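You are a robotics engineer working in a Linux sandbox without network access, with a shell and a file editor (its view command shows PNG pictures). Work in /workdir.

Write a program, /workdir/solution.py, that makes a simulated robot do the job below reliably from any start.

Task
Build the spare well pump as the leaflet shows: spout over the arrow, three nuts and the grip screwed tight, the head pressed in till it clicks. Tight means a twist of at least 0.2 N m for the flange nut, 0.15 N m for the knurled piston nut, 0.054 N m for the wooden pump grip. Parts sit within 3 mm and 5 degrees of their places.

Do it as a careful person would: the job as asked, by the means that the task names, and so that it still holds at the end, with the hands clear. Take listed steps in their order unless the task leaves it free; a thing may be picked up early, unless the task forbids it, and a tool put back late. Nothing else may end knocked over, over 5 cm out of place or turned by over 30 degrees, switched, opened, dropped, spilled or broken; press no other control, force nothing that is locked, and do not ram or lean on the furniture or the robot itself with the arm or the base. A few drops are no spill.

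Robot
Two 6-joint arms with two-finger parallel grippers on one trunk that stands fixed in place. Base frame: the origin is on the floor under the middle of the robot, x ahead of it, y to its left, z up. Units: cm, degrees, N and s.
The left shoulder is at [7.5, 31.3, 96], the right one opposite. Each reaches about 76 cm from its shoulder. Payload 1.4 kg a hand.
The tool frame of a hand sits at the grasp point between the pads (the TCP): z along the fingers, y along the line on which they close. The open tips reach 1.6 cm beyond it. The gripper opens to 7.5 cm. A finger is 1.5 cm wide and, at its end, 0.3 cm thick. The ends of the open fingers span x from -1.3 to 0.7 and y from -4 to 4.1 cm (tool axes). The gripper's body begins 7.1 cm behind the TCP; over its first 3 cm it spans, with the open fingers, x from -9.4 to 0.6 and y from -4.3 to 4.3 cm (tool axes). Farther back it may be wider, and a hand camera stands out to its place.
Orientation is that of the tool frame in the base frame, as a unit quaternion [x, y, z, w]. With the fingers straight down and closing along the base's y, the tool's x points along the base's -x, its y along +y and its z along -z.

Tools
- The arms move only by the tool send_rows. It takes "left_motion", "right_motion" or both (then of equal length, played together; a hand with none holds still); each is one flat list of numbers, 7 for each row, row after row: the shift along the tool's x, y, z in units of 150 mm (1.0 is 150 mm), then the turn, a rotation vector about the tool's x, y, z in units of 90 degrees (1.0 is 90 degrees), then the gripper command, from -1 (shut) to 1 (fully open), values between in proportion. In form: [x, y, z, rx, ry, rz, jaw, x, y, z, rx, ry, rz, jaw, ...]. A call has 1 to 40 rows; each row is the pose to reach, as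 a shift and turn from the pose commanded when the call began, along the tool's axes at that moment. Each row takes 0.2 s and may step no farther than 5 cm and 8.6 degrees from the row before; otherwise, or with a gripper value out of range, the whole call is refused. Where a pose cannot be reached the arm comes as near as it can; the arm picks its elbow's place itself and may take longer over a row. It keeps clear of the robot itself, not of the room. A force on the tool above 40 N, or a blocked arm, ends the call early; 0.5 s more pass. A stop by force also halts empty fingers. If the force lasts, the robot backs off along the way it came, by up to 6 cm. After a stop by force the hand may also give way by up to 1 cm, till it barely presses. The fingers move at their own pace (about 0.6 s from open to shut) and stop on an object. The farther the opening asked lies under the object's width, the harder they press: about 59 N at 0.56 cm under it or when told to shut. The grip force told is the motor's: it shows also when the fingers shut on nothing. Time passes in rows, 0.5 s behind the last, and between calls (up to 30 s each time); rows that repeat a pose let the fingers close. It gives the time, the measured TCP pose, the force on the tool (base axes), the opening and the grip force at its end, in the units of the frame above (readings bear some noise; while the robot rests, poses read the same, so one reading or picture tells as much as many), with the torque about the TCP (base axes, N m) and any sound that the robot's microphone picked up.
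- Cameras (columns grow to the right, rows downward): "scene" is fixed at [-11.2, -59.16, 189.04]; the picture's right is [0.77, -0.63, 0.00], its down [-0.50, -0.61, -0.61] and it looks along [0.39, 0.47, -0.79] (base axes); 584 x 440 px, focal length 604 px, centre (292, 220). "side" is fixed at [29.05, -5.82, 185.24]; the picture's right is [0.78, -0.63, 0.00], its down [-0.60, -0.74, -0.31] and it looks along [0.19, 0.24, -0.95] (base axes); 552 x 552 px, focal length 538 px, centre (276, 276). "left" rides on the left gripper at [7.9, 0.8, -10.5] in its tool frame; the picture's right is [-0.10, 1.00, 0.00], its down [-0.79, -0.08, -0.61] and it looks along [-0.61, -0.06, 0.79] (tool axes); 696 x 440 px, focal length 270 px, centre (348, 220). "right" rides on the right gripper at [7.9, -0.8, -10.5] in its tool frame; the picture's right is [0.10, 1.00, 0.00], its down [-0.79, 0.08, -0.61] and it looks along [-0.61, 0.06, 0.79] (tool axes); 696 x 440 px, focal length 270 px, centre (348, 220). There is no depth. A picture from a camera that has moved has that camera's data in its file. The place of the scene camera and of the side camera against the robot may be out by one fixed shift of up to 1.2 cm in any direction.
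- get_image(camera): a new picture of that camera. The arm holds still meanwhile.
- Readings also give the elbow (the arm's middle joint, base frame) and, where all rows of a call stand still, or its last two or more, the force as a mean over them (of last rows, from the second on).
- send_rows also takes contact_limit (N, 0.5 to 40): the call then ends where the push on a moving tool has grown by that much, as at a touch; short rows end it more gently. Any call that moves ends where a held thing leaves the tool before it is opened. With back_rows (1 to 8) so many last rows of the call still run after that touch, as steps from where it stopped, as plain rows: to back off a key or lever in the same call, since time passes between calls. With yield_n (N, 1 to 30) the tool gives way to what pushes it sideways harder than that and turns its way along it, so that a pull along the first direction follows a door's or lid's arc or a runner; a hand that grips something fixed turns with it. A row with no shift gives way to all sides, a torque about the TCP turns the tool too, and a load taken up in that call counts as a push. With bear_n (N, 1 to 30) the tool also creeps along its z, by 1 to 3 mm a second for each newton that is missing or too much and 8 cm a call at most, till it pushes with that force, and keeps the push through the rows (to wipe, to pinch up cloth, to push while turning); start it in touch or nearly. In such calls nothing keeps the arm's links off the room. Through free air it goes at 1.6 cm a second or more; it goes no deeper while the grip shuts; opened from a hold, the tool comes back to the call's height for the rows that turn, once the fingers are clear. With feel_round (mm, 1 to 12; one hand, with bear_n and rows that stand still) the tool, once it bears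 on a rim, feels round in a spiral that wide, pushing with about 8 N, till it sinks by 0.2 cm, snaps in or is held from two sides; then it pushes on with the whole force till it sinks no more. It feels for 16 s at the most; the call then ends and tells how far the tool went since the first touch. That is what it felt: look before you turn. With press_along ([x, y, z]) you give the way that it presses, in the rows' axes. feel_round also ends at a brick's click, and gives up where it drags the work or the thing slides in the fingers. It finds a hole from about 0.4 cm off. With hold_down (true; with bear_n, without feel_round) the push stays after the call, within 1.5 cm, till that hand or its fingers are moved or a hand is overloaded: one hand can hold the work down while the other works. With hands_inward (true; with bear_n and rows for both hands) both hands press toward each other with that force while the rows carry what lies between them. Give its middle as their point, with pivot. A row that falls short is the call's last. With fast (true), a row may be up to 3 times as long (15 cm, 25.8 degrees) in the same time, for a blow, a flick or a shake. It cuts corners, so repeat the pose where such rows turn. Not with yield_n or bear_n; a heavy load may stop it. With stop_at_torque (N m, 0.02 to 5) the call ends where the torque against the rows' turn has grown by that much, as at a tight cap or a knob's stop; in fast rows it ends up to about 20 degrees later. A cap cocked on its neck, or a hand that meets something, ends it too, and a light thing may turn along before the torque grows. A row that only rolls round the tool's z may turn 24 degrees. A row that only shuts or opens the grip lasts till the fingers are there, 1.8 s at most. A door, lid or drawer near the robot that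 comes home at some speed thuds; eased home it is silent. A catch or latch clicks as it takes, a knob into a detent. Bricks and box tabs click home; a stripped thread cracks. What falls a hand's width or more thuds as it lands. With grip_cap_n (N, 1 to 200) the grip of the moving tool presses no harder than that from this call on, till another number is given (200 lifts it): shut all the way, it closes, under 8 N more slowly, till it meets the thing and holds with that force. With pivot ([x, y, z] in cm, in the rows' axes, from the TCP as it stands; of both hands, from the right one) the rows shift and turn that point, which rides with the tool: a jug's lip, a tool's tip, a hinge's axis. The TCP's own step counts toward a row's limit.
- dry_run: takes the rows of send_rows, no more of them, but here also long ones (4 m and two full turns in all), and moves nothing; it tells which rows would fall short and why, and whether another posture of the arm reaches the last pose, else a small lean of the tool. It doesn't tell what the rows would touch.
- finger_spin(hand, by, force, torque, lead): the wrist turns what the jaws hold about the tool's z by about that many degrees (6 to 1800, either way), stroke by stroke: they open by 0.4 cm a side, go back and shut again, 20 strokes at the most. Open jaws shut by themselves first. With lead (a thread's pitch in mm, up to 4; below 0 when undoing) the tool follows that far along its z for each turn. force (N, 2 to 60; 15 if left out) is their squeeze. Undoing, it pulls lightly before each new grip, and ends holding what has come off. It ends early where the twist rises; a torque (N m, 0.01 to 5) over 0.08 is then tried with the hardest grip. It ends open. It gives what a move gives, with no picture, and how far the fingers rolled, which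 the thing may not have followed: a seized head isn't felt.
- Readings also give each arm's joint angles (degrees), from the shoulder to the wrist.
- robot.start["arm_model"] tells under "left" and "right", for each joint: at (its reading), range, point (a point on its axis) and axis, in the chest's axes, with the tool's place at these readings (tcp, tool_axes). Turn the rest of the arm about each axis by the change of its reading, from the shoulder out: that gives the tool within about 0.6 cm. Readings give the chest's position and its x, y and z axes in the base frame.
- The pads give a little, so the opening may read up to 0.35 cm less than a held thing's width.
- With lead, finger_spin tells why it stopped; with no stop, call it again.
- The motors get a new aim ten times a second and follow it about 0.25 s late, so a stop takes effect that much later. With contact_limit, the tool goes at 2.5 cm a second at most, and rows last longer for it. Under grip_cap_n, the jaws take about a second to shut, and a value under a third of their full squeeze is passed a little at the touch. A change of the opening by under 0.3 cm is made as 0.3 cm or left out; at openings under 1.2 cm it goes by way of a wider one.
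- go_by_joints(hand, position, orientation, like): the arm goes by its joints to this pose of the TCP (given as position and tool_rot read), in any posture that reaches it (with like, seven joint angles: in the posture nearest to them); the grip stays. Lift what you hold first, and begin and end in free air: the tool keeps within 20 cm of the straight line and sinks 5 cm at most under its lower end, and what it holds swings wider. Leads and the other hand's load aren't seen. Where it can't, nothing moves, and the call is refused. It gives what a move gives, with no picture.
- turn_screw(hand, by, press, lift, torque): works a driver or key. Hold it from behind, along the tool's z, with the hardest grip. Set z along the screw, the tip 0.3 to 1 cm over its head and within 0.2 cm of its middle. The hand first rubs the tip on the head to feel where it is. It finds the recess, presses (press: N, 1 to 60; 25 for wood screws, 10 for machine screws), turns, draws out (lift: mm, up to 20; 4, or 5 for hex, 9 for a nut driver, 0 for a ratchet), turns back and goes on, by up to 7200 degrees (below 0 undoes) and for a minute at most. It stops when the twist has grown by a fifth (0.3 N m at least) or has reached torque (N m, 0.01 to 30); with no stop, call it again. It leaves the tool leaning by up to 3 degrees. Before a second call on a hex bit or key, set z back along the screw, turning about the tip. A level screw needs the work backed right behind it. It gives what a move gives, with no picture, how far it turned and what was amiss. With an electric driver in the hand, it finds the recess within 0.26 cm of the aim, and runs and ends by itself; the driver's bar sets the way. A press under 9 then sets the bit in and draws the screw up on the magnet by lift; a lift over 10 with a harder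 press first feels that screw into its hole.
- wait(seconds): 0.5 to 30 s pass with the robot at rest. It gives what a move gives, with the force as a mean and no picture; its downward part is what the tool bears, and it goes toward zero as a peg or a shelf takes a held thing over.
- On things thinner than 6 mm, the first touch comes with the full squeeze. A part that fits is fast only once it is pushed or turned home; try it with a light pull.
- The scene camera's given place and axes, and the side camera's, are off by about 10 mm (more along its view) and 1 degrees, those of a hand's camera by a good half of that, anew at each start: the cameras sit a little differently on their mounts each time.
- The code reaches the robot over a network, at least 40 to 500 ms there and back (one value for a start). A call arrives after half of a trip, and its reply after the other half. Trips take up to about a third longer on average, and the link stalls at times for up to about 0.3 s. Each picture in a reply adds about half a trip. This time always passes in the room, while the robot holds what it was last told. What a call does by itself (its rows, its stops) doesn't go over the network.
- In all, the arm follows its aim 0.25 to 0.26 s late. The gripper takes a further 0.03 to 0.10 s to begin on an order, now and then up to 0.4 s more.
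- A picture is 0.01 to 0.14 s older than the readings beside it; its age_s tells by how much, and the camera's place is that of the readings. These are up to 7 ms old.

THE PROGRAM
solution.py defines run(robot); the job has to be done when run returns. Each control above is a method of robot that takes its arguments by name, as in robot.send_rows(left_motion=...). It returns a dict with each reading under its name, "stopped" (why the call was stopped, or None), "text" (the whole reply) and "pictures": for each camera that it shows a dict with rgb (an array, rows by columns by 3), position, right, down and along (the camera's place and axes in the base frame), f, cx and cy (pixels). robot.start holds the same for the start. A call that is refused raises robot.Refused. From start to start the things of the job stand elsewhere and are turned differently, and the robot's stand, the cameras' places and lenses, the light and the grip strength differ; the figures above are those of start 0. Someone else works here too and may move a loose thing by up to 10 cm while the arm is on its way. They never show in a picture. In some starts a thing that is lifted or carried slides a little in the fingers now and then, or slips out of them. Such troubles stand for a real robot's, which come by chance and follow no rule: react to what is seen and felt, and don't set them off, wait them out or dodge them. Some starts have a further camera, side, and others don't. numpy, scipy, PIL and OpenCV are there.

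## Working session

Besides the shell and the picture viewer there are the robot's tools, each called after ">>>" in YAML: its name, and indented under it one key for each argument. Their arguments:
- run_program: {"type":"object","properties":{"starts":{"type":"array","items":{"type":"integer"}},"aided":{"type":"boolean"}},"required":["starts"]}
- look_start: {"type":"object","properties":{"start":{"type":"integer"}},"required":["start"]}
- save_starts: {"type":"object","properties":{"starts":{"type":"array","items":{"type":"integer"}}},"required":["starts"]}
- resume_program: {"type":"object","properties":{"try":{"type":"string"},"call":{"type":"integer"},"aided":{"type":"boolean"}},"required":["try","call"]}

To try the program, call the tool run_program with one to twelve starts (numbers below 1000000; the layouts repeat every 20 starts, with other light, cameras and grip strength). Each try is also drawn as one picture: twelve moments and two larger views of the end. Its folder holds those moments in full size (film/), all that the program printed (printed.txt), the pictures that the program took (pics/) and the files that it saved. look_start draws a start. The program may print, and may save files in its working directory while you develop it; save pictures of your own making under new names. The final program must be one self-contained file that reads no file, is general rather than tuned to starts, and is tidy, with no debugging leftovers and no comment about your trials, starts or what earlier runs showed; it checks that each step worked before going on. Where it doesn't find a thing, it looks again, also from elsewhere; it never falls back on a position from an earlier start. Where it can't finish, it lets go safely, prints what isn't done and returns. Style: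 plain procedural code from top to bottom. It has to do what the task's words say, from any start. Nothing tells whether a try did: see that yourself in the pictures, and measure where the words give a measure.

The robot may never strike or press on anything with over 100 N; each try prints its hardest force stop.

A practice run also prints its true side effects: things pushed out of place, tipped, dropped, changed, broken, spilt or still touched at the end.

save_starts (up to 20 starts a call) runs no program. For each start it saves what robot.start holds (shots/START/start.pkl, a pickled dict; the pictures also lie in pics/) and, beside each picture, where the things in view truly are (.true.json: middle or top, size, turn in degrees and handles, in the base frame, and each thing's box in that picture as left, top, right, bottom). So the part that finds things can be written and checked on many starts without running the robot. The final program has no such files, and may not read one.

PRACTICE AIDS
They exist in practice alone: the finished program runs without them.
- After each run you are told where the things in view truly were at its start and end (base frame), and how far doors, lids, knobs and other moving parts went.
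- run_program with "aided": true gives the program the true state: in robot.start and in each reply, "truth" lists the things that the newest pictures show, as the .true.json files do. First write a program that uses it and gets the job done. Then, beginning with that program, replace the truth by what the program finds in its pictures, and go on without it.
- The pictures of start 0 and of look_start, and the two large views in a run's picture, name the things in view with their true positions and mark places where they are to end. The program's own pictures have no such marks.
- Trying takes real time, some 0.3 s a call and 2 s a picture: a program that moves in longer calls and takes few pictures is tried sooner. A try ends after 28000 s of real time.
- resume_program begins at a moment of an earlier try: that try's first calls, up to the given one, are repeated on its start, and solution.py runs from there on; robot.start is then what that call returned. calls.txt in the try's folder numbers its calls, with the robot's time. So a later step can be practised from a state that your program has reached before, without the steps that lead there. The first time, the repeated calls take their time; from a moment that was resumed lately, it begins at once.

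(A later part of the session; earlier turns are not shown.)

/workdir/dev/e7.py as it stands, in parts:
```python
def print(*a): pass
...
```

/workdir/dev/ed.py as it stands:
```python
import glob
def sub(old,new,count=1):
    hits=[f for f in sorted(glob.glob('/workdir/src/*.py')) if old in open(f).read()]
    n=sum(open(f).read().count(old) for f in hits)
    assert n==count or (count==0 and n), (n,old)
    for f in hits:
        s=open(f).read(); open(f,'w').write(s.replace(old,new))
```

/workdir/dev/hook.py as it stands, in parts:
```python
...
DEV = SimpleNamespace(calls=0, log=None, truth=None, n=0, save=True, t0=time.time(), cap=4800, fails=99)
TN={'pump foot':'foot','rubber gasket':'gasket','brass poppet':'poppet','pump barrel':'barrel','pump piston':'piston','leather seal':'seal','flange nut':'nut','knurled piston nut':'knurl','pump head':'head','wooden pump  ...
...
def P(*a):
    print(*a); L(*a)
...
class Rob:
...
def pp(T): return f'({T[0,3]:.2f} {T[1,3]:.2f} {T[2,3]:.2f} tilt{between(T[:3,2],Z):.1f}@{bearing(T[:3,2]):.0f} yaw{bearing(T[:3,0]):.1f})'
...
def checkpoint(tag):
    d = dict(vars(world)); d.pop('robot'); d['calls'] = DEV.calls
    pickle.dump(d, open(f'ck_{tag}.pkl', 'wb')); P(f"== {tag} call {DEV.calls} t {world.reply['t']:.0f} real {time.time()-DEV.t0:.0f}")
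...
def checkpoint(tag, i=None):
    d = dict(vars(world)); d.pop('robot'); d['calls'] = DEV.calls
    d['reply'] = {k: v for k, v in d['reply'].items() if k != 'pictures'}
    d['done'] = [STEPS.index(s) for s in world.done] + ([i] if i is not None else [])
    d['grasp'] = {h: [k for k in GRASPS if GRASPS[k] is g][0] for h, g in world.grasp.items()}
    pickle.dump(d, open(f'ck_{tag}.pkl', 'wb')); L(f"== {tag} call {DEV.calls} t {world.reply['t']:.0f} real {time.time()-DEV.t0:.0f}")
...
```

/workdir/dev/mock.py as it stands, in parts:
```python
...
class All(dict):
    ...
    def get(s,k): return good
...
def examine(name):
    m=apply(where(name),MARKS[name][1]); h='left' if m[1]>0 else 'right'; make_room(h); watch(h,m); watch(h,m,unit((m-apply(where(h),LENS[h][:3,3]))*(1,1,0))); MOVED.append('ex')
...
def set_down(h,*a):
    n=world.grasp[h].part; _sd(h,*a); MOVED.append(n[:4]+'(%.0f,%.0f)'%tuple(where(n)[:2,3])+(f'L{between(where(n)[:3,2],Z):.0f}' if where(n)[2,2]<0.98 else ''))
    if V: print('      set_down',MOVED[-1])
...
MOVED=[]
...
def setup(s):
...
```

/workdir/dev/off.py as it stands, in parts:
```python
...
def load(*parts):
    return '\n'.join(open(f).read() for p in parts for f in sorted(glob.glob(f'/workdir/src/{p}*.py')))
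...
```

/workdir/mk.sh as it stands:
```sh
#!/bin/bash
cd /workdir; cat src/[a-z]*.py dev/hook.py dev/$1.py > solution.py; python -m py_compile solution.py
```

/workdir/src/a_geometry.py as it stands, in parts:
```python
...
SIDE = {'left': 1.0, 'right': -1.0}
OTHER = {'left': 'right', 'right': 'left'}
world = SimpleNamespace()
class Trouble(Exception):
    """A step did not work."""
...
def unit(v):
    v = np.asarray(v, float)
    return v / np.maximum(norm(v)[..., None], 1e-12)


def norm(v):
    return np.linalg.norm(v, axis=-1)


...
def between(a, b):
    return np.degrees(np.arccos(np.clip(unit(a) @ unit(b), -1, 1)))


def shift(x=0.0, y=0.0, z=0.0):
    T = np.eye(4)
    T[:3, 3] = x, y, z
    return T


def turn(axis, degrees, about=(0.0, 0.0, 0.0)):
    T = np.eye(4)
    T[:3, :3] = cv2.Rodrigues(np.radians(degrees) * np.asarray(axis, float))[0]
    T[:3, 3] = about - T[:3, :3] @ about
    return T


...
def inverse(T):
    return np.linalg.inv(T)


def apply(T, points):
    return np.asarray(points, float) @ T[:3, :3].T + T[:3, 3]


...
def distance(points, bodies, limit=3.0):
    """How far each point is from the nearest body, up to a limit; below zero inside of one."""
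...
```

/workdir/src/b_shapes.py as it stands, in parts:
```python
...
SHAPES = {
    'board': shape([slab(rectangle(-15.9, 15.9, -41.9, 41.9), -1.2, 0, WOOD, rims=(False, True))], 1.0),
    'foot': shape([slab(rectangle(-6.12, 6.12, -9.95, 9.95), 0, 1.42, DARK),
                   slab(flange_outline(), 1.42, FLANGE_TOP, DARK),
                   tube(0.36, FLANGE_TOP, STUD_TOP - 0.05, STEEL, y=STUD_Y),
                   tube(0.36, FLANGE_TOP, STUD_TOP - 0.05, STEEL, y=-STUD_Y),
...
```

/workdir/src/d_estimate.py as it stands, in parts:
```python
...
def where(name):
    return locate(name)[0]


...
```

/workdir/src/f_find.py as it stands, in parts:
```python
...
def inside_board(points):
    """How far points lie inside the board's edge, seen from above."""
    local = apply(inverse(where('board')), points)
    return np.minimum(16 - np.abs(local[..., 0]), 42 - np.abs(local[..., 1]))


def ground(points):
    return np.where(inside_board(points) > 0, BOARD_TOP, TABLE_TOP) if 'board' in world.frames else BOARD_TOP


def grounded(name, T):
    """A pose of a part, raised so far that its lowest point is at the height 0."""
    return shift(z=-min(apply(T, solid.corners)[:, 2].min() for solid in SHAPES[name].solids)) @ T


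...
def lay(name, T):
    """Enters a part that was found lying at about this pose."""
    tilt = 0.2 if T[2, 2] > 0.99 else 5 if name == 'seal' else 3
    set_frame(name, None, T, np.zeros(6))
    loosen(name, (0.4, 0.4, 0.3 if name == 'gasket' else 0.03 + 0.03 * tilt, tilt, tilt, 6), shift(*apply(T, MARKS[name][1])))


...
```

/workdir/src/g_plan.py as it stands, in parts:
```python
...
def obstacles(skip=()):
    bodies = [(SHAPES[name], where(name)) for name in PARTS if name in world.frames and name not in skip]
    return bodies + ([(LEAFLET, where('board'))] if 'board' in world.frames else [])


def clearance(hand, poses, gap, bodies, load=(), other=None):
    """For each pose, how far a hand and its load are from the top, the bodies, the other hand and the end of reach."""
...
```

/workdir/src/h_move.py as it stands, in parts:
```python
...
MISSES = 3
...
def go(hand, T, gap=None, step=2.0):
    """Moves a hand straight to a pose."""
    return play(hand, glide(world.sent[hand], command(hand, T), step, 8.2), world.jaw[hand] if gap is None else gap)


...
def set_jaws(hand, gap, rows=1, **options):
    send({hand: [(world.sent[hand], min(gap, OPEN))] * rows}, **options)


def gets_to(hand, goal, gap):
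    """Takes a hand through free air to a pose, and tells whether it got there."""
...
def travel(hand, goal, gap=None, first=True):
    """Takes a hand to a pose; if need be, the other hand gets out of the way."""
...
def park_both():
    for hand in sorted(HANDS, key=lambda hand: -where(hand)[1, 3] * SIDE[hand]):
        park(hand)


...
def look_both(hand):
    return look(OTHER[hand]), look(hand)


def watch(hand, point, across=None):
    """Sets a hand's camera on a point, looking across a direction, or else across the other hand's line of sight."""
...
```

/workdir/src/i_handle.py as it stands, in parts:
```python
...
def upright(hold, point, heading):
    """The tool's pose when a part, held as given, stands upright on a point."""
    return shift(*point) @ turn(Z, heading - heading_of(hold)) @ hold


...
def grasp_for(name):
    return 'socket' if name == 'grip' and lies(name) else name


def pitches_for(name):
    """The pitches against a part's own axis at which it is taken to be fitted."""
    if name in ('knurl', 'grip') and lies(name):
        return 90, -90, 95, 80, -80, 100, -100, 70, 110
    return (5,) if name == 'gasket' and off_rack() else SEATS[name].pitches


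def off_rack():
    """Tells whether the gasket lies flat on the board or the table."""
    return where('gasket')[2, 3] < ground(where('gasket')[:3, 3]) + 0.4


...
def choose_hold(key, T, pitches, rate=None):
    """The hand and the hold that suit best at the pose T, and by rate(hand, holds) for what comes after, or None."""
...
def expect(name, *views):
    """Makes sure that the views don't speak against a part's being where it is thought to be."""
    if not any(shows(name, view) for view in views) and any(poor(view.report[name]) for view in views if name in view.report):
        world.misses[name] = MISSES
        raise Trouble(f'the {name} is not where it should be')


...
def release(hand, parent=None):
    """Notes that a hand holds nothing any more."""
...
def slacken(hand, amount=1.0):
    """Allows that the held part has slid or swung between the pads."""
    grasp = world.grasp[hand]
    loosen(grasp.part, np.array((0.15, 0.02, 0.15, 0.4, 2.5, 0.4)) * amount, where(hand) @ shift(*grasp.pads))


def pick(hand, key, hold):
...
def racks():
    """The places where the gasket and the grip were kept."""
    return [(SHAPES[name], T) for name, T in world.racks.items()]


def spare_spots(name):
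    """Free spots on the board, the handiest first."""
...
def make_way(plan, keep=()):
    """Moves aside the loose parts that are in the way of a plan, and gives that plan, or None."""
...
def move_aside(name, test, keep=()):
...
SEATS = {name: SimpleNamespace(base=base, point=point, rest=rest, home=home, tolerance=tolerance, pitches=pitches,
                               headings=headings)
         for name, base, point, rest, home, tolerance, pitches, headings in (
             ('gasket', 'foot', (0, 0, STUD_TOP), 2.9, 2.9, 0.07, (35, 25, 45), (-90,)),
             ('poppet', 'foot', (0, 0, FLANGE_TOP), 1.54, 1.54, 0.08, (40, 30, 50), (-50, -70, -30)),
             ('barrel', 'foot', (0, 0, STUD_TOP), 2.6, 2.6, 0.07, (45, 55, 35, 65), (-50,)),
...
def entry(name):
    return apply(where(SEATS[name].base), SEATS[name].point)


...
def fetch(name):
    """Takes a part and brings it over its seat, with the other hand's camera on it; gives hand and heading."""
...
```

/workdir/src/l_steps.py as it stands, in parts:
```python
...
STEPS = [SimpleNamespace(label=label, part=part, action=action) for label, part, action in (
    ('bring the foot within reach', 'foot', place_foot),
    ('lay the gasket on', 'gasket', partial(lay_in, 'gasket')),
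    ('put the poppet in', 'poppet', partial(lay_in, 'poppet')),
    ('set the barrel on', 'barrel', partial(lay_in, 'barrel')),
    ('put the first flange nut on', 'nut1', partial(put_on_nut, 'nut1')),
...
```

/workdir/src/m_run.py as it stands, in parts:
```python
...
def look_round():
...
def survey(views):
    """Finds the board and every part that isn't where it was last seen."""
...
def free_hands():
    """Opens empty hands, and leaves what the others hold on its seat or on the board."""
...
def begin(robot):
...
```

```bash
cd /workdir/dev; cat > mtop.py <<'E'
import sys,copy
exec(open('/workdir/dev/mock.py').read().split("if __name__")[0])
CASES={'gasket':[(Y,0)],'poppet':[(Y,68),(Y,125)],'nut1':[(Y,45),(Y,90),(Y,180)],'seal':[(Y,90),(Y,180)],'knurl':[(Y,90),(Y,180)],'head':[(Y,90),(Y,148),(Y,180)],'grip':[(Y,86),(X,28)],'piston':[(Y,96)]}
only=[a for a in sys.argv[1:] if a in CASES] or list(CASES)
def state(): 
    d=dict(vars(world)); g=d.pop('grasp'); d.pop('done'); return copy.deepcopy(d)
for s in [int(a) for a in sys.argv[1:] if a.isdigit()]:
    rng=np.random.default_rng(s+int(os.environ.get('SEED',0)))
    setup(s); park_both(); seen=set()
    for step in STEPS:
        n=step.part
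        if n in only and n not in seen:
            seen.add(n); S=state()
            for ax,tilt in CASES[n]:
                vars(world).update(copy.deepcopy(S)); world.grasp={}; park_both()
                for _ in range(500):
                    p=where(n)[:3,3]+rng.uniform(0,0.6)*(entry(n)-where(n)[:3,3])+rng.normal(0,3.5,3); p[2]=ground(p)
                    T=shift(*p)@turn(Z,rng.uniform(0,360))@grounded(n,turn(ax,tilt))
                    pts=apply(T,SHAPES[n].at)
                    if distance(pts,obstacles([n])+racks()).min()>0.2 and len(set(ground(pts)))==1: break
                lay(n,T); MOVED.clear(); t0=time.time(); c0=world.robot.calls
                try:
                    if V: print('  case',n,pp(T))
                    h,hd=fetch(n); res=f'ok {h[0]} p{between(where(h)[:3,2],-Z):.0f}'
                except (Trouble,Refused) as e: res=f'FAIL {e} '+str([f.name for f in traceback.extract_tb(e.__traceback__)[1:]])
                print(s,n,pp(T),res,*MOVED,f'calls {world.robot.calls-c0} cpu {time.time()-t0:.0f}',flush=True)
            vars(world).update(S); world.grasp={}
        if seen>=set(only): break
        step.action()
E
export OMP_NUM_THREADS=1; (timeout 560 python mtop.py 1 12 5 > /tmp/m0.txt 2>&1 & timeout 560 python mtop.py 9 18 13 > /tmp/m1.txt 2>&1; wait); cat /tmp/m0.txt /tmp/m1.txt
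```

```text
1 gasket (39.16 25.67 73.20 tilt0.0@0 yaw9.9) ok l p25 gask(37,31) calls 22 cpu 2
1 poppet (48.45 13.86 74.03 tilt68.0@94 yaw94.4) ok l p40 popp(47,19) calls 18 cpu 2
1 poppet (48.47 16.26 75.57 tilt125.0@-14 yaw166.2) FAIL the poppet is out of reach ['fetch', 'move_aside'] calls 0 cpu 0
1 nut1 (42.87 8.55 73.77 tilt45.0@-58 yaw-57.6) ok l p50 ex nut1(37,14) calls 22 cpu 3
1 nut1 (40.30 15.41 74.51 tilt90.0@170 yaw169.9) ok l p50 nut1(57,-34) nut1(47,-21) calls 36 cpu 8
1 nut1 (45.31 12.73 74.77 tilt180.0@-59 yaw120.8) ok l p50 nut1(47,36)L90 calls 21 cpu 3
1 piston (49.97 -19.96 75.36 tilt96.0@-61 yaw119.3) ok l p70 pist(50,-21) calls 22 cpu 3
1 seal (60.85 -12.48 75.32 tilt90.0@94 yaw94.5) ok l p55 seal(37,2)L90 calls 21 cpu 3
1 seal (51.28 -18.13 74.55 tilt180.0@-99 yaw81.1) ok r p55 seal(37,-1)L90 calls 22 cpu 3
1 knurl (43.54 -2.87 74.39 tilt90.0@-68 yaw-68.3) FAIL the knurl is out of reach ['fetch', 'move_aside'] calls 0 cpu 1
1 knurl (45.00 -11.39 75.78 tilt180.0@88 yaw-92.4) ok r p90 ex knur(44,-16)L90 calls 21 cpu 4
1 head (48.86 -26.25 76.08 tilt90.0@-109 yaw-108.8) ok r p55 calls 8 cpu 1
1 head (51.18 -31.87 76.06 tilt148.0@164 yaw-15.9) ok r p55 head(47,-34)L90 calls 19 cpu 2
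1 head (56.96 -25.36 75.93 tilt180.0@161 yaw-18.6) ok r p55 head(37,-4)L90 calls 21 cpu 3
1 grip (41.77 -16.53 74.08 tilt86.0@-180 yaw-179.9) ok r p90 ex grip(44,-16)L86 calls 20 cpu 3
1 grip (34.85 -23.43 73.79 tilt28.0@92 yaw-177.8) ok r p45 calls 8 cpu 1
12 gasket (42.72 28.33 73.20 tilt0.0@0 yaw126.0) ok l p35 gask(37,31) calls 22 cpu 2
12 poppet (37.30 -13.02 74.03 tilt68.0@-51 yaw-51.1) ok r p40 calls 8 cpu 1
12 poppet (39.46 -15.78 75.57 tilt125.0@150 yaw-29.9) FAIL the poppet is out of reach ['fetch', 'move_aside'] calls 0 cpu 0
12 nut1 (41.91 14.22 73.77 tilt45.0@68 yaw67.6) ok l p50 calls 8 cpu 1
12 nut1 (39.66 7.67 74.51 tilt90.0@23 yaw23.2) ok l p50 ex nut1(34,14) calls 26 cpu 4
12 nut1 (42.40 5.04 74.77 tilt180.0@79 yaw-101.0) ok l p50 nut1(47,36)L90 calls 22 cpu 3
12 piston (55.34 -22.34 75.36 tilt96.0@-144 yaw36.0) ok r p70 pist(54,-21) calls 23 cpu 3
12 seal (36.54 1.58 75.32 tilt90.0@-31 yaw-30.8) ok r p55 seal(34,-3)L90 calls 22 cpu 3
12 seal (40.18 -9.06 74.55 tilt180.0@-159 yaw21.0) ok l p55 seal(34,-1)L90 calls 22 cpu 3
12 knurl (41.94 -18.28 74.39 tilt90.0@29 yaw29.4) ok r p90 calls 9 cpu 1
12 knurl (42.58 -13.74 75.78 tilt180.0@-138 yaw41.9) ok l p90 knur(47,36)L90 calls 22 cpu 3
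12 head (52.18 -23.00 76.08 tilt90.0@37 yaw36.9) ok r p55 head(47,-23)L90 calls 18 cpu 2
12 head (50.23 -25.37 76.06 tilt148.0@87 yaw-93.3) ok r p55 head(47,-26)L90 calls 20 cpu 2
12 head (52.91 -20.84 75.93 tilt180.0@68 yaw-112.1) ok r p55 head(37,-16)L90 calls 21 cpu 3
12 grip (41.11 -26.72 74.08 tilt86.0@29 yaw29.4) ok r p90 calls 8 cpu 1
12 grip (41.99 -14.80 73.79 tilt28.0@75 yaw164.8) ok r p45 calls 9 cpu 1
5 gasket (41.97 25.88 73.20 tilt0.0@0 yaw-0.3) ok l p25 gask(42,36) calls 21 cpu 2
5 poppet (39.79 13.34 74.03 tilt68.0@-109 yaw-108.5) ok l p40 calls 8 cpu 1
5 poppet (44.78 17.75 75.57 tilt125.0@-139 yaw40.5) ok l p40 popp(40,19)L68 calls 19 cpu 2
5 nut1 (45.52 21.14 73.77 tilt45.0@173 yaw172.6) ok l p50 nut1(52,24) calls 20 cpu 2
5 nut1 (45.31 16.18 74.51 tilt90.0@151 yaw151.3) ok l p50 nut1(52,42) calls 19 cpu 2
5 nut1 (54.18 18.64 74.77 tilt180.0@-4 yaw176.0) ok l p50 nut1(42,19)L90 calls 22 cpu 4
5 piston (48.00 -7.87 75.36 tilt96.0@-91 yaw88.7) ok r p70 pist(52,-16) calls 21 cpu 3
5 seal (43.07 -4.51 75.32 tilt90.0@17 yaw16.8) ok r p55 seal(39,-9)L90 calls 19 cpu 2
5 seal (43.32 -13.39 74.55 tilt180.0@-112 yaw68.3) ok r p55 seal(44,-14)L90 calls 21 cpu 3
5 knurl (57.54 -12.19 74.39 tilt90.0@-179 yaw-179.4) ok l p80 knur(47,-13)L90 calls 21 cpu 3
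5 knurl (62.91 -9.24 75.78 tilt180.0@117 yaw-63.4) ok r p90 knur(42,-13)L90 calls 21 cpu 3
5 head (52.23 -23.54 76.08 tilt90.0@-7 yaw-6.8) ok r p55 head(52,-26)L90 calls 18 cpu 2
5 head (52.51 -11.46 76.06 tilt148.0@-135 yaw45.3) ok r p55 head(52,-18)L90 calls 19 cpu 2
5 head (63.92 -18.25 75.93 tilt180.0@174 yaw-6.1) ok r p55 head(39,-6)L90 calls 21 cpu 3
5 grip (40.54 -14.81 74.08 tilt86.0@83 yaw82.6) ok r p90 calls 8 cpu 1
5 grip (46.23 -14.86 73.79 tilt28.0@167 yaw-103.2) ok l p35 calls 11 cpu 1
9 gasket (45.38 22.77 73.20 tilt0.0@0 yaw-6.0) ok l p25 gask(36,31) calls 23 cpu 2
9 poppet (39.45 13.16 74.03 tilt68.0@-93 yaw-93.3) ok l p50 calls 8 cpu 1
9 poppet (33.53 4.67 75.57 tilt125.0@70 yaw-109.8) ok l p50 nut1(45,-16) popp(36,9)L68 calls 33 cpu 4
9 nut1 (38.01 9.72 73.77 tilt45.0@81 yaw81.4) ok l p50 calls 9 cpu 1
9 nut1 (41.26 14.95 74.51 tilt90.0@-146 yaw-145.9) ok l p50 calls 8 cpu 1
9 nut1 (41.95 7.13 74.77 tilt180.0@-72 yaw108.1) ok l p50 nut1(49,32)L90 calls 20 cpu 3
9 piston (48.99 -45.41 74.16 tilt96.0@-142 yaw38.1) ok l p70 pist(48,-21) calls 26 cpu 4
9 seal (43.03 -28.97 75.32 tilt90.0@-160 yaw-159.6) ok r p45 seal(48,-21) calls 20 cpu 2
9 seal (37.49 -21.94 74.55 tilt180.0@-124 yaw55.6) ok r p55 seal(38,-16)L90 calls 20 cpu 2
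9 knurl (34.47 -0.63 74.39 tilt90.0@-78 yaw-78.4) ok l p90 calls 9 cpu 1
9 knurl (42.31 0.22 75.78 tilt180.0@78 yaw-101.8) ok r p95 knur(57,-36)L90 calls 20 cpu 3
9 head (51.83 -19.21 76.08 tilt90.0@141 yaw141.3) ok r p55 calls 9 cpu 1
9 head (56.50 -18.20 76.06 tilt148.0@-2 yaw177.9) ok r p55 ex head(35,-3)L90 calls 22 cpu 3
9 head (55.57 -23.01 75.93 tilt180.0@-17 yaw163.0) ok r p55 head(43,-16)L90 calls 19 cpu 3
9 grip (36.98 -15.68 74.08 tilt86.0@-64 yaw-64.2) ok r p90 calls 8 cpu 1
9 grip (36.60 -21.67 73.79 tilt28.0@-175 yaw-85.0) ok r p40 grip(36,-30) calls 19 cpu 1
18 gasket (40.30 21.64 73.20 tilt0.0@0 yaw-10.9) ok l p25 gask(42,26) calls 22 cpu 1
18 poppet (42.27 8.92 74.03 tilt68.0@44 yaw44.1) ok l p50 calls 8 cpu 1
18 poppet (45.47 10.77 75.57 tilt125.0@-19 yaw161.4) FAIL the poppet is out of reach ['fetch', 'move_aside'] calls 0 cpu 0
18 nut1 (43.44 -7.68 73.77 tilt45.0@-130 yaw-130.5) ok l p50 nut1(40,-8) calls 23 cpu 3
18 nut1 (40.42 -7.89 74.51 tilt90.0@-28 yaw-28.4) ok l p50 ex nut1(40,-6) calls 24 cpu 4
18 nut1 (40.34 -2.74 74.77 tilt180.0@-162 yaw17.8) ok l p50 nut1(47,12)L90 nut1(52,16)L45 calls 32 cpu 5
18 piston (53.96 -18.89 75.36 tilt96.0@-107 yaw73.0) ok r p70 pist(52,-26) calls 20 cpu 3
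18 seal (38.96 -19.08 75.32 tilt90.0@8 yaw8.1) ok r p45 ex seal(47,-21) calls 20 cpu 3
18 seal (42.72 -17.72 74.55 tilt180.0@124 yaw-55.7) ok r p55 seal(39,-11)L90 calls 21 cpu 2
18 knurl (58.35 -30.18 74.39 tilt90.0@-101 yaw-100.8) ok r p90 calls 8 cpu 1
18 knurl (54.37 -22.54 75.78 tilt180.0@-168 yaw11.6) ok r p90 knur(39,-19)L90 calls 20 cpu 2
18 head (49.38 -15.89 76.08 tilt90.0@-99 yaw-98.7) ok r p55 calls 8 cpu 1
18 head (56.06 -20.45 76.06 tilt148.0@-118 yaw61.9) ok r p55 head(39,-23)L90 calls 19 cpu 3
18 head (50.64 -20.63 75.93 tilt180.0@26 yaw-154.2) ok r p55 head(39,-23)L90 calls 20 cpu 3
18 grip (43.69 -24.15 74.08 tilt86.0@17 yaw17.4) ok r p90 calls 8 cpu 1
18 grip (49.07 -27.22 73.79 tilt28.0@150 yaw-119.5) ok r p35 calls 8 cpu 1
13 gasket (48.38 22.57 73.20 tilt0.0@0 yaw10.8) ok l p25 gask(42,32) calls 23 cpu 2
13 poppet (48.82 -9.18 74.03 tilt68.0@-94 yaw-93.9) ok r p50 calls 8 cpu 1
13 poppet (50.66 -9.84 75.57 tilt125.0@164 yaw-15.9) FAIL the poppet is out of reach ['fetch', 'move_aside'] calls 0 cpu 0
13 nut1 (39.03 -3.85 73.77 tilt45.0@-20 yaw-19.5) ok l p50 calls 10 cpu 2
13 nut1 (38.15 0.75 74.51 tilt90.0@-124 yaw-124.4) ok l p50 calls 8 cpu 1
13 nut1 (41.78 -4.77 74.77 tilt180.0@151 yaw-29.2) ok l p50 nut1(39,18)L90 calls 19 cpu 3
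13 piston (56.71 -18.63 75.36 tilt96.0@-161 yaw19.1) ok r p70 pist(54,-20) calls 21 cpu 3
13 seal (37.75 -25.03 75.32 tilt90.0@-177 yaw-177.5) ok r p45 ex seal(39,-14) calls 21 cpu 3
13 seal (37.79 -19.36 74.55 tilt180.0@-97 yaw82.6) ok r p55 seal(44,-14)L90 calls 20 cpu 2
13 knurl (61.90 -12.60 74.39 tilt90.0@106 yaw106.4) FAIL the knurl is out of reach ['fetch', 'move_aside'] calls 0 cpu 0
13 knurl (53.72 -16.19 75.78 tilt180.0@135 yaw-45.0) ok r p90 knur(41,-14)L90 calls 20 cpu 3
13 head (53.49 -10.87 76.08 tilt90.0@144 yaw143.9) ok r p45 ex head(46,-15) calls 21 cpu 4
13 head (48.85 -19.77 76.06 tilt148.0@102 yaw-77.8) ok r p55 head(44,-17)L90 calls 19 cpu 2
13 head (55.55 -21.10 75.93 tilt180.0@115 yaw-65.5) ok r p55 head(44,-14)L90 calls 19 cpu 3
13 grip (50.82 -26.10 74.08 tilt86.0@168 yaw167.9) ok r p90 ex grip(46,-15)L86 calls 20 cpu 3
13 grip (44.33 -13.82 73.79 tilt28.0@59 yaw149.0) ok r p45 calls 8 cpu 1
```

```bash
cd /workdir/dev; PYTHONPATH=.:$PYTHONPATH python - <<'E'
from ed import sub
sub("""('socket', 'grip', (0, 0, 0.45), 1.72, 1.2, 200))}""","""('socket', 'grip', (0, 0, 0.45), 1.72, 1.2, 200), ('rim', 'poppet', (0, 0, 1.74), 3.04, 0.9, 30))}""",1)
sub('''    """The hand and the hold with which a part can be taken and then set down the nearest to upright, or None."""''','''    """The hand, the grasp and the hold with which a part can be taken and set down the nearest to upright, or None."""''',1)
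sub("""    return next(filter(None, (choose_hold(grasp_for(name), where(name), pitches) for pitches in groups)), None)
""","""    for key, pitches in product([grasp_for(name)] + ['rim'] * (name == 'poppet'), groups):
        taker = choose_hold(key, where(name), pitches)
        if taker:
            return taker[0], key, taker[1]
    return None
""",1)
sub("""    pick(taker[0], grasp_for(name), taker[1])
    set_down(taker[0], test)""","""    pick(*taker)
    set_down(taker[0], test)""",1)
E
export OMP_NUM_THREADS=1; (timeout 560 python mtop.py 1 12 5 9 poppet > /tmp/m0.txt 2>&1 & timeout 560 python mtop.py 18 13 3 11 poppet > /tmp/m1.txt 2>&1; wait); cat /tmp/m0.txt /tmp/m1.txt; sed -n 1,60p t_find.py
```

```text
1 poppet (51.41 15.42 74.03 tilt68.0@112 yaw112.3) ok l p40 ex popp(44,39) calls 23 cpu 6
1 poppet (46.32 17.24 75.57 tilt125.0@10 yaw-170.1) ok l p40 popp(34,12)L68 calls 21 cpu 3
12 poppet (43.31 -5.74 74.03 tilt68.0@126 yaw126.0) ok r p40 calls 8 cpu 1
12 poppet (37.30 -13.02 75.57 tilt125.0@-51 yaw128.9) ok r p40 popp(37,-14)L68 calls 19 cpu 2
5 poppet (39.79 13.34 74.03 tilt68.0@-109 yaw-108.5) ok l p40 calls 8 cpu 1
5 poppet (44.78 17.75 75.57 tilt125.0@-139 yaw40.5) ok l p40 popp(40,19)L68 calls 19 cpu 2
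9 poppet (43.55 1.91 74.03 tilt68.0@-102 yaw-102.2) ok r p40 popp(45,-16) calls 20 cpu 3
9 poppet (44.70 8.28 75.57 tilt125.0@157 yaw-22.6) ok r p40 ex popp(58,-31) calls 24 cpu 5
18 poppet (38.40 10.62 74.03 tilt68.0@-11 yaw-10.9) ok l p40 popp(47,14) calls 18 cpu 3
18 poppet (42.27 8.92 75.57 tilt125.0@44 yaw-135.9) ok r p50 popp(40,-14)L68 calls 23 cpu 3
13 poppet (37.63 -2.74 74.03 tilt68.0@28 yaw27.8) ok l p50 calls 8 cpu 1
13 poppet (45.64 -14.26 75.57 tilt125.0@-66 yaw114.4) ok l p50 popp(39,-2)L68 calls 21 cpu 2
3 poppet (42.94 19.53 74.03 tilt68.0@34 yaw33.9) ok l p40 popp(54,19) calls 18 cpu 2
3 poppet (44.36 13.46 75.57 tilt125.0@41 yaw-139.1) ok l p50 popp(44,16)L68 calls 18 cpu 2
11 poppet (53.32 31.73 74.03 tilt68.0@53 yaw53.3) ok l p50 popp(46,19)L68 calls 18 cpu 3
11 poppet (48.53 26.16 75.57 tilt125.0@50 yaw-130.3) ok l p50 popp(48,29)L68 calls 18 cpu 3
from off import *
from lay import layout
out={}
for d in sorted(glob.glob('../runs/009_*')+glob.glob('../runs/007_*')):
    s=int(d.split('start')[1])
    if len(sys.argv)>1 and str(s) not in sys.argv: continue
    L=pickle.load(open(d+'/log.pkl','rb'))
    st=L[-1][1] if L[-1][0]=='start' else pickle.load(open(f'../shots/{s}/start.pkl','rb'))
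    L=[l for l in L if l[0]!='start']; t0=time.time()
    begin(SimpleNamespace(start=st)); TP=truth_poses(layout(s%20)); V=[]
    for tag,r,last in L:
        h=list(r['pictures'])[0]
        for k in HANDS: note_pose(k,read_pose(last,k)); world.gap[k]=last[k+'_finger_gap']
        v=new_view(h,r['pictures'][h]); paint(v); v.raw=r['pictures'][h]['rgb']
        V.append(v)
    t1=time.time(); survey(V); R=digest_again(V); t2=t3=time.time()
    B=TP['board'][0]@inverse(where('board')); txt=''
    for n in PARTS:
        if n not in world.frames: txt+=f' {n}:MISSING'; continue
        T=B@where(n); mid=MID[n.rstrip('12')]
        e=min(norm(apply(T,mid)-apply(TP[m][0],mid)) for m in TP if m.rstrip('12')==n.rstrip('12'))
        txt+=f' {n[:3]} {e:.2f}'+(f'/t{between(T[:3,2],Z):.0f}v{TP[n][1]}' if TP[n][1]>3 or between(T[:3,2],Z)>2 else '')+(f'/y{wrap(bearing(T[:3,0])-bearing(TP[n][0][:3,0])):.0f}' if n in('foot','barrel') else '')
    print(s,f'{t1-t0:.0f}+{t2-t1:.0f}+{t3-t2:.0f}s',txt); print('     poor:',[(i,n,round(float(x.met),2),round(float(x.tint),2)) for i,r in enumerate(R) for n,x in r.items() if poor(x)])
    print('     lens',*[step_of(inverse(LENS[h])@world.frames[h+' lens'].T) for h in HANDS],'fingers',np.array([r[v.hand].met for v,r in zip(V,R)]))
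    out[s]=([dict(hand=v.hand,raw=v.raw,T=v.T,read=v.read[v.hand],gap=v.gap[v.hand],lens=world.frames[v.hand+' lens'].T.copy(),met=np.mean([x.met for x in r.values()])) for v,r in zip(V,R)],{n:where(n) for n in world.frames if n in SHAPES})
    if len(sys.argv)>1:
        for i,v in enumerate(V): cv2.imwrite(f'../v/b{i}.png',draw(v))
```

```bash
cd /workdir/dev; cat > x10.py <<'E'
def tip(name, tilt):
    taker = choose_hold(name, where(name), SEATS[name].pitches[:1] + (25,))
    if not taker: P('no hold', name); return False
    hand, hold = taker
    pick(hand, name, hold)
    grasp = world.grasp[hand]; H = inverse(world.frames[name].T)
    spots = [s for s in spare_spots(name) if inside_board(s) > 7 and all(norm(s - d) > 11 for d in DEV.drops)]
    for height in (3.5, 5, 7, 10, 13):
        for spot in spots[:25]:
            poses = np.array([shift(*spot) @ shift(z=height) @ turn(Z, a) @ turn(unit(np.cross(Z, apply(turn(Z, b), X))), tilt) @ shift(*-grasp.point) @ H
                              for a in range(0, 360, 20) for b in range(0, 360, 30)])
            free = clearance(hand, poses, grasp.opening, obstacles([name]), other=where(OTHER[hand]))
            free = np.where(np.abs(poses[:, 2, 1]) < 0.8, free, -1)
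            for k in np.argsort(-free)[:2]:
                if free[k] > 0.8 and gets_to(hand, poses[k], None):
                    release(hand); set_jaws(hand, grasp.opening, 3, grip_cap_n=200); DEV.drops.append(spot)
                    world.misses[name] = MISSES; P('dropped', name, tilt, height, spot.round(1), DEV.calls)
                    go(hand, shift(z=5) @ where(hand)); return True
    P('no drop', name); set_down(hand); return False
def tell(name):
    for t in DEV.truth or ():
        if TN.get(t['name']) == name.rstrip('12'):
            P(f'   #{DEV.calls}', name, 'est', pp(where(name)), 'mid', apply(where(name), MIDS[name.rstrip('12')]), 'truth', {k: v for k, v in t.items() if k in ('centre', 'tilt', 'yaw')})
MIDS = {'gasket':(0,0,.15),'poppet':(0,0,1.62),'piston':(0,0,8.25),'seal':(0,0,.7),'nut':(0,0,.8),'knurl':(0,0,1.3),'head':(0,0,1.38),'grip':(0,0,1.94)}
def resurvey():
    free_hands(); survey(look_round())
    for name in sorted(world.doubtful): examine(name); tell(name)
def recover(name):
    def test():
        if name == 'gasket' and off_rack(): return None
        return choose_hold(grasp_for(name), where(name), pitches_for(name))
    for _ in range(5):
        if make_way(test, (name,)): break
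        move_aside(name, test); tell(name)
    else: raise Trouble('no way')
    hand, hold = test(); pick(hand, grasp_for(name), hold)
    p = np.array([45, 12 * SIDE[hand], 92.0])
    travel(hand, upright(inverse(world.frames[name].T), p, -45 * SIDE[hand]))
    watch(OTHER[hand], p); slacken(hand); expect(name, *look_both(hand)); look_both(hand); P('held'); tell(name)
    set_down(hand); P('set down'); tell(name)
def run(robot):
    robot = Rob(robot); begin(robot); DEV.drops = []
    survey(look_round()); world.site = where('foot')[:3, 3]
    k = KS[min(KS, key=lambda y: abs(y - robot.start['left_position'][1] - robot.start['left_position'][0]))]
    P('k', k)
    names = []
    for name, tilt in k:
        try:
            if tip(name, tilt): names.append(name)
        except Trouble as e:
            P('trouble', name, e); free_hands()
    checkpoint('dropped'); unsure = True
    for name in names:
        for attempt in range(2):
            try:
                if unsure: resurvey(); unsure = False
                P('recover', name, DEV.calls); recover(name); P('RECOVERED', name, DEV.calls); break
            except (Trouble, robot.Refused) as e:
                import traceback
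                P('trouble', name, e, DEV.calls, [x.name for x in traceback.extract_tb(e.__traceback__) if x.name != 'g']); unsure = True
    free_hands(); park_both(); print('real', time.time() - DEV.t0)
E
python - <<'E'
import pickle
for s in (1,9,12,18):
    st=pickle.load(open(f'/workdir/shots/{s}/start.pkl','rb')); print(s,st['left_position'],st['left_position'][0]+st['left_position'][1])
E
```

```text
1 [31.01, 12.14, 95.75] 43.150000000000006
9 [26.7, 5.71, 100.3] 32.41
12 [30.35, 38.79, 95.6] 69.14
18 [26.8, 5.37, 95.75] 32.17
```

```bash
cd /workdir/dev; python - <<'E'
import pickle
for s in range(20):
    st=pickle.load(open(f'/workdir/shots/{s}/start.pkl','rb')); print(s,round(st['left_position'][0]+st['left_position'][1],1),end='; ')
E
cat >> x10.py <<'E'
KS = {43.15: (('gasket', 10), ('poppet', 70), ('seal', 150), ('grip', 60)),
      32.4: (('nut1', 150), ('head', 150), ('gasket', 20), ('seal', 130)),
      69.1: (('nut2', 90), ('poppet', 120), ('head', 130), ('grip', 70)),
      0.0: (('knurl', 160), ('nut1', 55), ('seal', 90), ('grip', 40))}
E
```

```text
0 72.3; 1 43.2; 2 45.2; 3 71.0; 4 71.8; 5 44.9; 6 58.2; 7 45.8; 8 59.4; 9 32.4; 10 63.1; 11 72.5; 12 69.1; 13 32.1; 14 72.0; 15 46.2; 16 45.9; 17 70.7; 18 32.2; 19 52.8; 
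```

```bash
cd /workdir; sed -i 's/      0.0: (/      52.8: (/' dev/x10.py; ./mk.sh x10; cd dev; (OMP_NUM_THREADS=1 nice python t_find.py > /tmp/tfind.txt 2>&1 &)
```

```text
(no output)
```

>>> run_program:
  starts: [1,9,12,19]
  aided: true

```text
start 1: the program ran to its end; ended at 178 s after 123 calls; force stops 0; side effects: none; picture: runs/060_start1/film.png
truly, at the start (base frame, cm): pump foot middle [53.6, 2.0, 76.4], turned -90.0 degrees; rubber gasket middle [37.0, 31.0, 74.1], turned -90.0 degrees; brass poppet middle [46.6, 19.7, 74.8], turned -60.0 degrees; pump barrel middle [50.4, 31.0, 79.4], turned -90.0 degrees; pump piston middle [43.6, -35.5, 81.4], turned 82.0 degrees; leather seal middle [61.3, -24.3, 73.9], turned -168.0 degrees; flange nut middle [43.6, 12.4, 74.0], turned -70.0 degrees; flange nut middle [36.2, 2.9, 74.0], turned 74.0 degrees; knurled piston nut middle [41.3, -11.0, 74.5], turned 5.0 degrees; pump head middle [51.0, -32.0, 74.6], turned -90.0 degrees; wooden pump grip middle [38.0, -30.0, 75.1], turned -90.0 degrees; pump board middle [47.0, 2.0, 73.2], turned -90.0 degrees
truly, at the end (base frame, cm): pump foot middle [53.6, 2.0, 76.4], turned -90.0 degrees; rubber gasket middle [37.0, 31.0, 74.1], turned -90.0 degrees; brass poppet middle [46.8, 19.0, 74.8], turned -34.0 degrees; pump barrel middle [50.4, 31.0, 79.4], turned -90.0 degrees; pump piston middle [43.6, -35.5, 81.4], turned 82.0 degrees; leather seal middle [47.4, -21.5, 73.9], turned 141.0 degrees; flange nut middle [43.6, 12.4, 74.0], turned -70.0 degrees; flange nut middle [36.2, 2.9, 74.0], turned 74.0 degrees; knurled piston nut middle [41.3, -11.0, 74.5], turned 5.0 degrees; pump head middle [51.0, -32.0, 74.6], turned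 -90.0 degrees; wooden pump grip middle [38.0, -30.0, 75.1], turned -90.0 degrees
k (('gasket', 10), ('poppet', 70), ('seal', 150), ('grip', 60))
no drop gasket
dropped poppet 70 3.5 [47.9 19.  73.2] 48
no drop seal
no hold grip
   #95 poppet est (49.32 21.28 74.07 tilt68.7@-114 yaw-116.8) mid [48.7  19.9  74.66] truth {'centre': [47.8, 19.8, 74.7], 'yaw': 161.0, 'tilt': 68}
recover poppet 95
held
   #112 poppet est (44.75 12.16 91.97 tilt0.9@-61 yaw-46.3) mid [44.76 12.14 93.59] truth {'centre': [43.9, 12.0, 93.5], 'yaw': -124.0, 'tilt': 1}
set down
   #120 poppet est (47.75 19.13 73.19 tilt0.0@-79 yaw45.2) mid [47.75 19.13 74.81] truth {'centre': [46.8, 19.0, 74.8], 'yaw': -34.0, 'tilt': 0}
RECOVERED poppet 120
real 214.9474492073059

start 9: the program ran to its end; ended at 291 s after 198 calls; force stops 0; side effects: none; picture: runs/060_start9/film.png
truly, at the start (base frame, cm): pump foot middle [52.2, 2.3, 76.4], turned -91.0 degrees; rubber gasket middle [35.9, 31.4, 74.1], turned -91.0 degrees; brass poppet middle [33.1, 13.6, 74.8], turned 76.0 degrees; pump barrel middle [49.3, 31.3, 79.4], turned -91.0 degrees; pump piston middle [47.1, -51.4, 73.2], turned -166.0 degrees; leather seal middle [36.2, -37.5, 73.9], turned 178.0 degrees; flange nut middle [37.4, 7.9, 74.0], turned 10.0 degrees; flange nut middle [39.8, -7.1, 74.0], turned -121.0 degrees; knurled piston nut middle [27.6, -15.8, 73.3], turned 134.0 degrees; pump head middle [49.2, -31.7, 74.6], turned -91.0 degrees; wooden pump grip middle [36.3, -29.6, 75.1], turned -91.0 degrees; pump board middle [45.6, 2.3, 73.2], turned -91.0 degrees
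truly, at the end (base frame, cm): pump foot middle [52.2, 2.3, 76.4], turned -91.0 degrees; rubber gasket middle [36.3, 31.7, 74.1], turned -91.0 degrees; brass poppet middle [33.1, 13.6, 74.8], turned 76.0 degrees; pump barrel middle [49.3, 31.3, 79.4], turned -91.0 degrees; pump piston middle [47.1, -51.4, 73.2], turned -166.0 degrees; leather seal middle [45.6, -15.7, 73.9], turned -106.0 degrees; flange nut middle [37.4, 7.9, 74.0], turned 10.0 degrees; flange nut middle [35.7, -2.8, 74.0], turned 131.0 degrees; knurled piston nut middle [27.6, -15.8, 73.3], turned 134.0 degrees; pump head middle [47.8, -30.7, 74.6], turned -80.0 degrees; wooden pump grip middle [36.3, -29.6, 75.1], turned -91.0 degrees
k (('nut1', 150), ('head', 150), ('gasket', 20), ('seal', 130))
no drop nut1
no drop head
dropped gasket 20 3.5 [43.9 19.8 73.2] 68
dropped seal 130 13 [ 41.3 -15.2  73.2] 81
   #108 gasket est (43.35 20.23 73.17 tilt0.1@-37 yaw-118.9) mid [43.35 20.23 73.32] truth {'centre': [43.0, 19.9, 73.3], 'yaw': 150.0, 'tilt': 0}
   #114 knurl est (29.75 -13.79 73.15 tilt88.8@-180 yaw-9.6) mid [ 28.45 -13.79  73.17] truth {'centre': [27.6, -15.8, 73.3], 'yaw': 134.0, 'tilt': 0}
   #118 seal est (40.29 -14.60 73.19 tilt0.3@69 yaw1.7) mid [ 40.29 -14.59  73.89] truth {'centre': [39.5, -14.9, 73.9], 'yaw': -163.0, 'tilt': 180}
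recover gasket 118
   #139 gasket est (36.41 31.81 74.01 tilt0.0@28 yaw0.0) mid [36.41 31.81 74.16] truth {'centre': [36.3, 31.6, 74.1], 'yaw': -91.0, 'tilt': 0}
held
   #155 gasket est (45.03 12.36 92.08 tilt1.0@-176 yaw-134.9) mid [45.03 12.36 92.23] truth {'centre': [44.6, 11.9, 92.2], 'yaw': 134.0, 'tilt': 1}
set down
   #164 gasket est (36.40 31.81 74.00 tilt0.1@98 yaw0.2) mid [36.4  31.81 74.15] truth {'centre': [36.3, 31.7, 74.1], 'yaw': -91.0, 'tilt': 0}
RECOVERED gasket 164
recover seal 164
held
   #184 seal est (45.28 11.69 92.33 tilt0.8@112 yaw45.7) mid [45.28 11.69 93.03] truth {'centre': [44.8, 11.3, 93.0], 'yaw': -122.0, 'tilt': 179}
set down
   #194 seal est (46.15 -15.38 73.20 tilt0.2@-25 yaw58.6) mid [ 46.15 -15.38  73.9 ] truth {'centre': [45.6, -15.7, 73.9], 'yaw': -106.0, 'tilt': 180}
RECOVERED seal 194
real 335.1458020210266

start 12: the program ran to its end; ended at 413 s after 278 calls; force stops 0; side effects: none; picture: runs/060_start12/film.png
truly, at the start (base frame, cm): pump foot middle [55.3, -6.1, 76.4], turned -91.0 degrees; rubber gasket middle [37.0, 31.0, 74.1], turned -90.0 degrees; brass poppet middle [37.7, -9.1, 74.8], turned -106.0 degrees; pump barrel middle [50.4, 31.0, 79.4], turned -90.0 degrees; pump piston middle [58.1, -34.4, 81.4], turned -78.0 degrees; leather seal middle [30.5, -13.3, 73.7], turned -149.0 degrees; flange nut middle [42.6, 4.0, 74.0], turned 20.0 degrees; flange nut middle [43.3, 10.7, 74.0], turned 120.0 degrees; knurled piston nut middle [33.2, -29.7, 74.5], turned 74.0 degrees; pump head middle [51.0, -32.0, 74.6], turned -90.0 degrees; wooden pump grip middle [38.0, -30.0, 75.1], turned -90.0 degrees; pump board middle [47.0, 2.0, 73.2], turned -90.0 degrees
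truly, at the end (base frame, cm): pump foot middle [55.3, -6.1, 76.4], turned -91.0 degrees; rubber gasket middle [37.0, 31.0, 74.1], turned -90.0 degrees; brass poppet middle [39.5, -6.2, 74.8], turned 104.0 degrees; pump barrel middle [50.4, 31.0, 79.4], turned -90.0 degrees; pump piston middle [50.0, -21.2, 81.4], turned -112.0 degrees; leather seal middle [30.0, -13.3, 73.5], turned -155.0 degrees; flange nut middle [42.6, 4.0, 74.0], turned 20.0 degrees; flange nut middle [44.6, 13.9, 74.0], turned 133.0 degrees; knurled piston nut middle [33.2, -29.7, 74.5], turned 74.0 degrees; pump head middle [47.0, -33.4, 74.6], turned -52.0 degrees; wooden pump grip middle [57.3, -26.6, 74.2], turned -15.0 degrees
k (('nut2', 90), ('poppet', 120), ('head', 130), ('grip', 70))
dropped nut2 90 3.5 [41.8 13.9 73.2] 33
dropped poppet 120 10 [39.3 -6.1 73.2] 46
no drop head
dropped grip 70 3.5 [ 44.4 -23.5  73.2] 76
   #102 grip est (57.14 -22.77 74.03 tilt84.9@-153 yaw-160.8) mid [ 55.42 -23.66  74.2 ] truth {'centre': [55.3, -23.7, 74.2], 'yaw': -63.0, 'tilt': 86}
   #107 nut2 est (43.30 13.69 74.48 tilt90.4@145 yaw-52.0) mid [42.64 14.14 74.47] truth {'centre': [42.6, 4.0, 74.0], 'yaw': 20.0, 'tilt': 0}
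   #107 nut2 est (43.30 13.69 74.48 tilt90.4@145 yaw-52.0) mid [42.64 14.14 74.47] truth {'centre': [42.7, 14.2, 74.4], 'yaw': -126.0, 'tilt': 90}
   #114 poppet est (42.26 -7.88 74.09 tilt67.5@136 yaw141.1) mid [41.18 -6.84 74.71] truth {'centre': [41.1, -6.9, 74.7], 'yaw': -115.0, 'tilt': 68}
recover nut2 114
   #133 nut2 est (44.23 39.16 73.20 tilt0.0@128 yaw-60.5) mid [44.23 39.16 74.  ] truth {'centre': [42.6, 4.0, 74.0], 'yaw': 20.0, 'tilt': 0}
   #133 nut2 est (44.23 39.16 73.20 tilt0.0@128 yaw-60.5) mid [44.23 39.16 74.  ] truth {'centre': [44.3, 39.1, 74.0], 'yaw': 53.0, 'tilt': 0}
held
   #149 nut2 est (44.65 12.04 92.16 tilt0.4@-0 yaw-55.7) mid [44.66 12.04 92.96] truth {'centre': [42.6, 4.0, 74.0], 'yaw': 20.0, 'tilt': 0}
   #149 nut2 est (44.65 12.04 92.16 tilt0.4@-0 yaw-55.7) mid [44.66 12.04 92.96] truth {'centre': [44.5, 12.1, 92.9], 'yaw': 58.0, 'tilt': 1}
set down
   #158 nut2 est (44.67 13.87 73.20 tilt0.0@40 yaw21.0) mid [44.67 13.87 74.  ] truth {'centre': [42.6, 4.0, 74.0], 'yaw': 20.0, 'tilt': 0}
   #158 nut2 est (44.67 13.87 73.20 tilt0.0@40 yaw21.0) mid [44.67 13.87 74.  ] truth {'centre': [44.6, 13.9, 74.0], 'yaw': 133.0, 'tilt': 0}
RECOVERED nut2 158
recover poppet 158
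held
   #175 poppet est (44.75 -12.05 92.15 tilt1.5@6 yaw42.1) mid [ 44.79 -12.05  93.77] truth {'centre': [44.6, -12.1, 93.8], 'yaw': 179.0, 'tilt': 0}
set down
   #183 poppet est (39.67 -6.17 73.20 tilt0.0@-13 yaw-34.0) mid [39.67 -6.17 74.82] truth {'centre': [39.5, -6.2, 74.8], 'yaw': 104.0, 'tilt': 0}
RECOVERED poppet 183
recover grip 183
trouble grip the grip is not where it should be 207 ['run', 'recover', 'move_aside', 'set_down', 'examine', 'expect']
   #232 grip est (56.68 -30.40 74.02 tilt85.9@134 yaw152.8) mid [ 55.34 -29.01  74.16] truth {'centre': [55.1, -29.2, 74.2], 'yaw': 44.0, 'tilt': 86}
recover grip 232
trouble grip the right hand finds no free way 266 ['run', 'recover', 'travel']
real 518.1879515647888

start 19: the program ran to its end; ended at 373 s after 212 calls; force stops 0; side effects: none; picture: runs/060_start19/film.png
truly, at the start (base frame, cm): pump foot middle [57.3, 13.4, 76.4], turned -90.0 degrees; rubber gasket middle [40.5, 42.3, 74.1], turned -90.0 degrees; brass poppet middle [33.5, 15.0, 73.6], turned 135.0 degrees; pump barrel middle [53.9, 42.4, 79.4], turned -90.0 degrees; pump piston middle [59.3, -40.1, 73.2], turned 147.0 degrees; leather seal middle [61.5, -8.2, 73.9], turned -93.0 degrees; flange nut middle [45.2, 12.0, 74.0], turned 138.0 degrees; flange nut middle [44.7, 20.5, 74.0], turned -60.0 degrees; knurled piston nut middle [59.8, -14.0, 74.5], turned 121.0 degrees; pump head middle [54.9, -20.6, 74.6], turned -90.0 degrees; wooden pump grip middle [41.9, -18.7, 75.1], turned -90.0 degrees; pump board middle [50.7, 13.3, 73.2], turned -90.0 degrees
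truly, at the end (base frame, cm): pump foot middle [57.3, 13.4, 76.4], turned -90.0 degrees; rubber gasket middle [40.5, 42.3, 74.1], turned -90.0 degrees; brass poppet middle [33.5, 15.0, 73.6], turned 135.0 degrees; pump barrel middle [53.9, 42.4, 79.4], turned -90.0 degrees; pump piston middle [59.3, -40.1, 73.2], turned 147.0 degrees; leather seal middle [43.5, 10.4, 73.9], turned -53.0 degrees; flange nut middle [38.5, 2.8, 74.0], turned -98.0 degrees; flange nut middle [44.7, 20.5, 74.0], turned -60.0 degrees; knurled piston nut middle [59.8, -14.0, 74.5], turned 121.0 degrees; pump head middle [54.9, -20.6, 74.6], turned -90.0 degrees; wooden pump grip middle [45.9, -4.6, 74.2], turned 120.0 degrees; pump board middle [50.7, 13.4, 73.2], turned -90.0 degrees
k (('knurl', 160), ('nut1', 55), ('seal', 90), ('grip', 40))
no hold knurl
dropped nut1 55 3.5 [44.2 10.1 73.2] 36
dropped seal 90 3.5 [44.2 -4.9 73.2] 50
dropped grip 40 3.5 [56.8 -4.9 73.2] 63
   #92 grip est (48.87 -9.10 74.11 tilt85.9@37 yaw39.6) mid [50.41 -7.93 74.25] truth {'centre': [49.4, -7.8, 74.2], 'yaw': 127.0, 'tilt': 86}
   #97 knurl est (60.75 -14.13 73.27 tilt0.3@63 yaw-0.8) mid [ 60.75 -14.12  74.57] truth {'centre': [59.8, -14.0, 74.5], 'yaw': 121.0, 'tilt': 0}
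   #103 nut1 est (42.87 9.11 73.26 tilt0.1@90 yaw4.0) mid [42.87  9.11 74.06] truth {'centre': [41.8, 9.3, 74.0], 'yaw': 175.0, 'tilt': 0}
   #103 nut1 est (42.87 9.11 73.26 tilt0.1@90 yaw4.0) mid [42.87  9.11 74.06] truth {'centre': [44.7, 20.5, 74.0], 'yaw': -60.0, 'tilt': 0}
recover nut1 103
held
   #121 nut1 est (45.15 -11.93 92.07 tilt0.6@102 yaw45.2) mid [ 45.15 -11.92  92.87] truth {'centre': [44.0, -11.9, 92.8], 'yaw': -143.0, 'tilt': 1}
   #121 nut1 est (45.15 -11.93 92.07 tilt0.6@102 yaw45.2) mid [ 45.15 -11.92  92.87] truth {'centre': [44.7, 20.5, 74.0], 'yaw': -60.0, 'tilt': 0}
set down
   #130 nut1 est (39.53 2.95 73.22 tilt0.0@-87 yaw89.6) mid [39.53  2.95 74.02] truth {'centre': [38.5, 2.8, 74.0], 'yaw': -98.0, 'tilt': 0}
   #130 nut1 est (39.53 2.95 73.22 tilt0.0@-87 yaw89.6) mid [39.53  2.95 74.02] truth {'centre': [44.7, 20.5, 74.0], 'yaw': -60.0, 'tilt': 0}
RECOVERED nut1 130
recover seal 130
held
   #145 seal est (44.91 -12.28 91.98 tilt1.4@55 yaw46.0) mid [ 44.92 -12.27  92.68] truth {'centre': [43.9, -12.2, 92.6], 'yaw': -53.0, 'tilt': 1}
set down
   #155 seal est (44.70 10.55 73.24 tilt0.1@-8 yaw40.7) mid [44.7  10.55 73.94] truth {'centre': [43.5, 10.4, 73.9], 'yaw': -53.0, 'tilt': 0}
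RECOVERED seal 155
recover grip 155
trouble grip the right hand finds no free way 167 ['run', 'recover', 'travel']
recover grip 201
trouble grip the grip has slipped out of the right hand 209 ['run', 'recover', 'pick', 'go', 'play', '<genexpr>', 'send', 'send']
real 376.1574990749359
```

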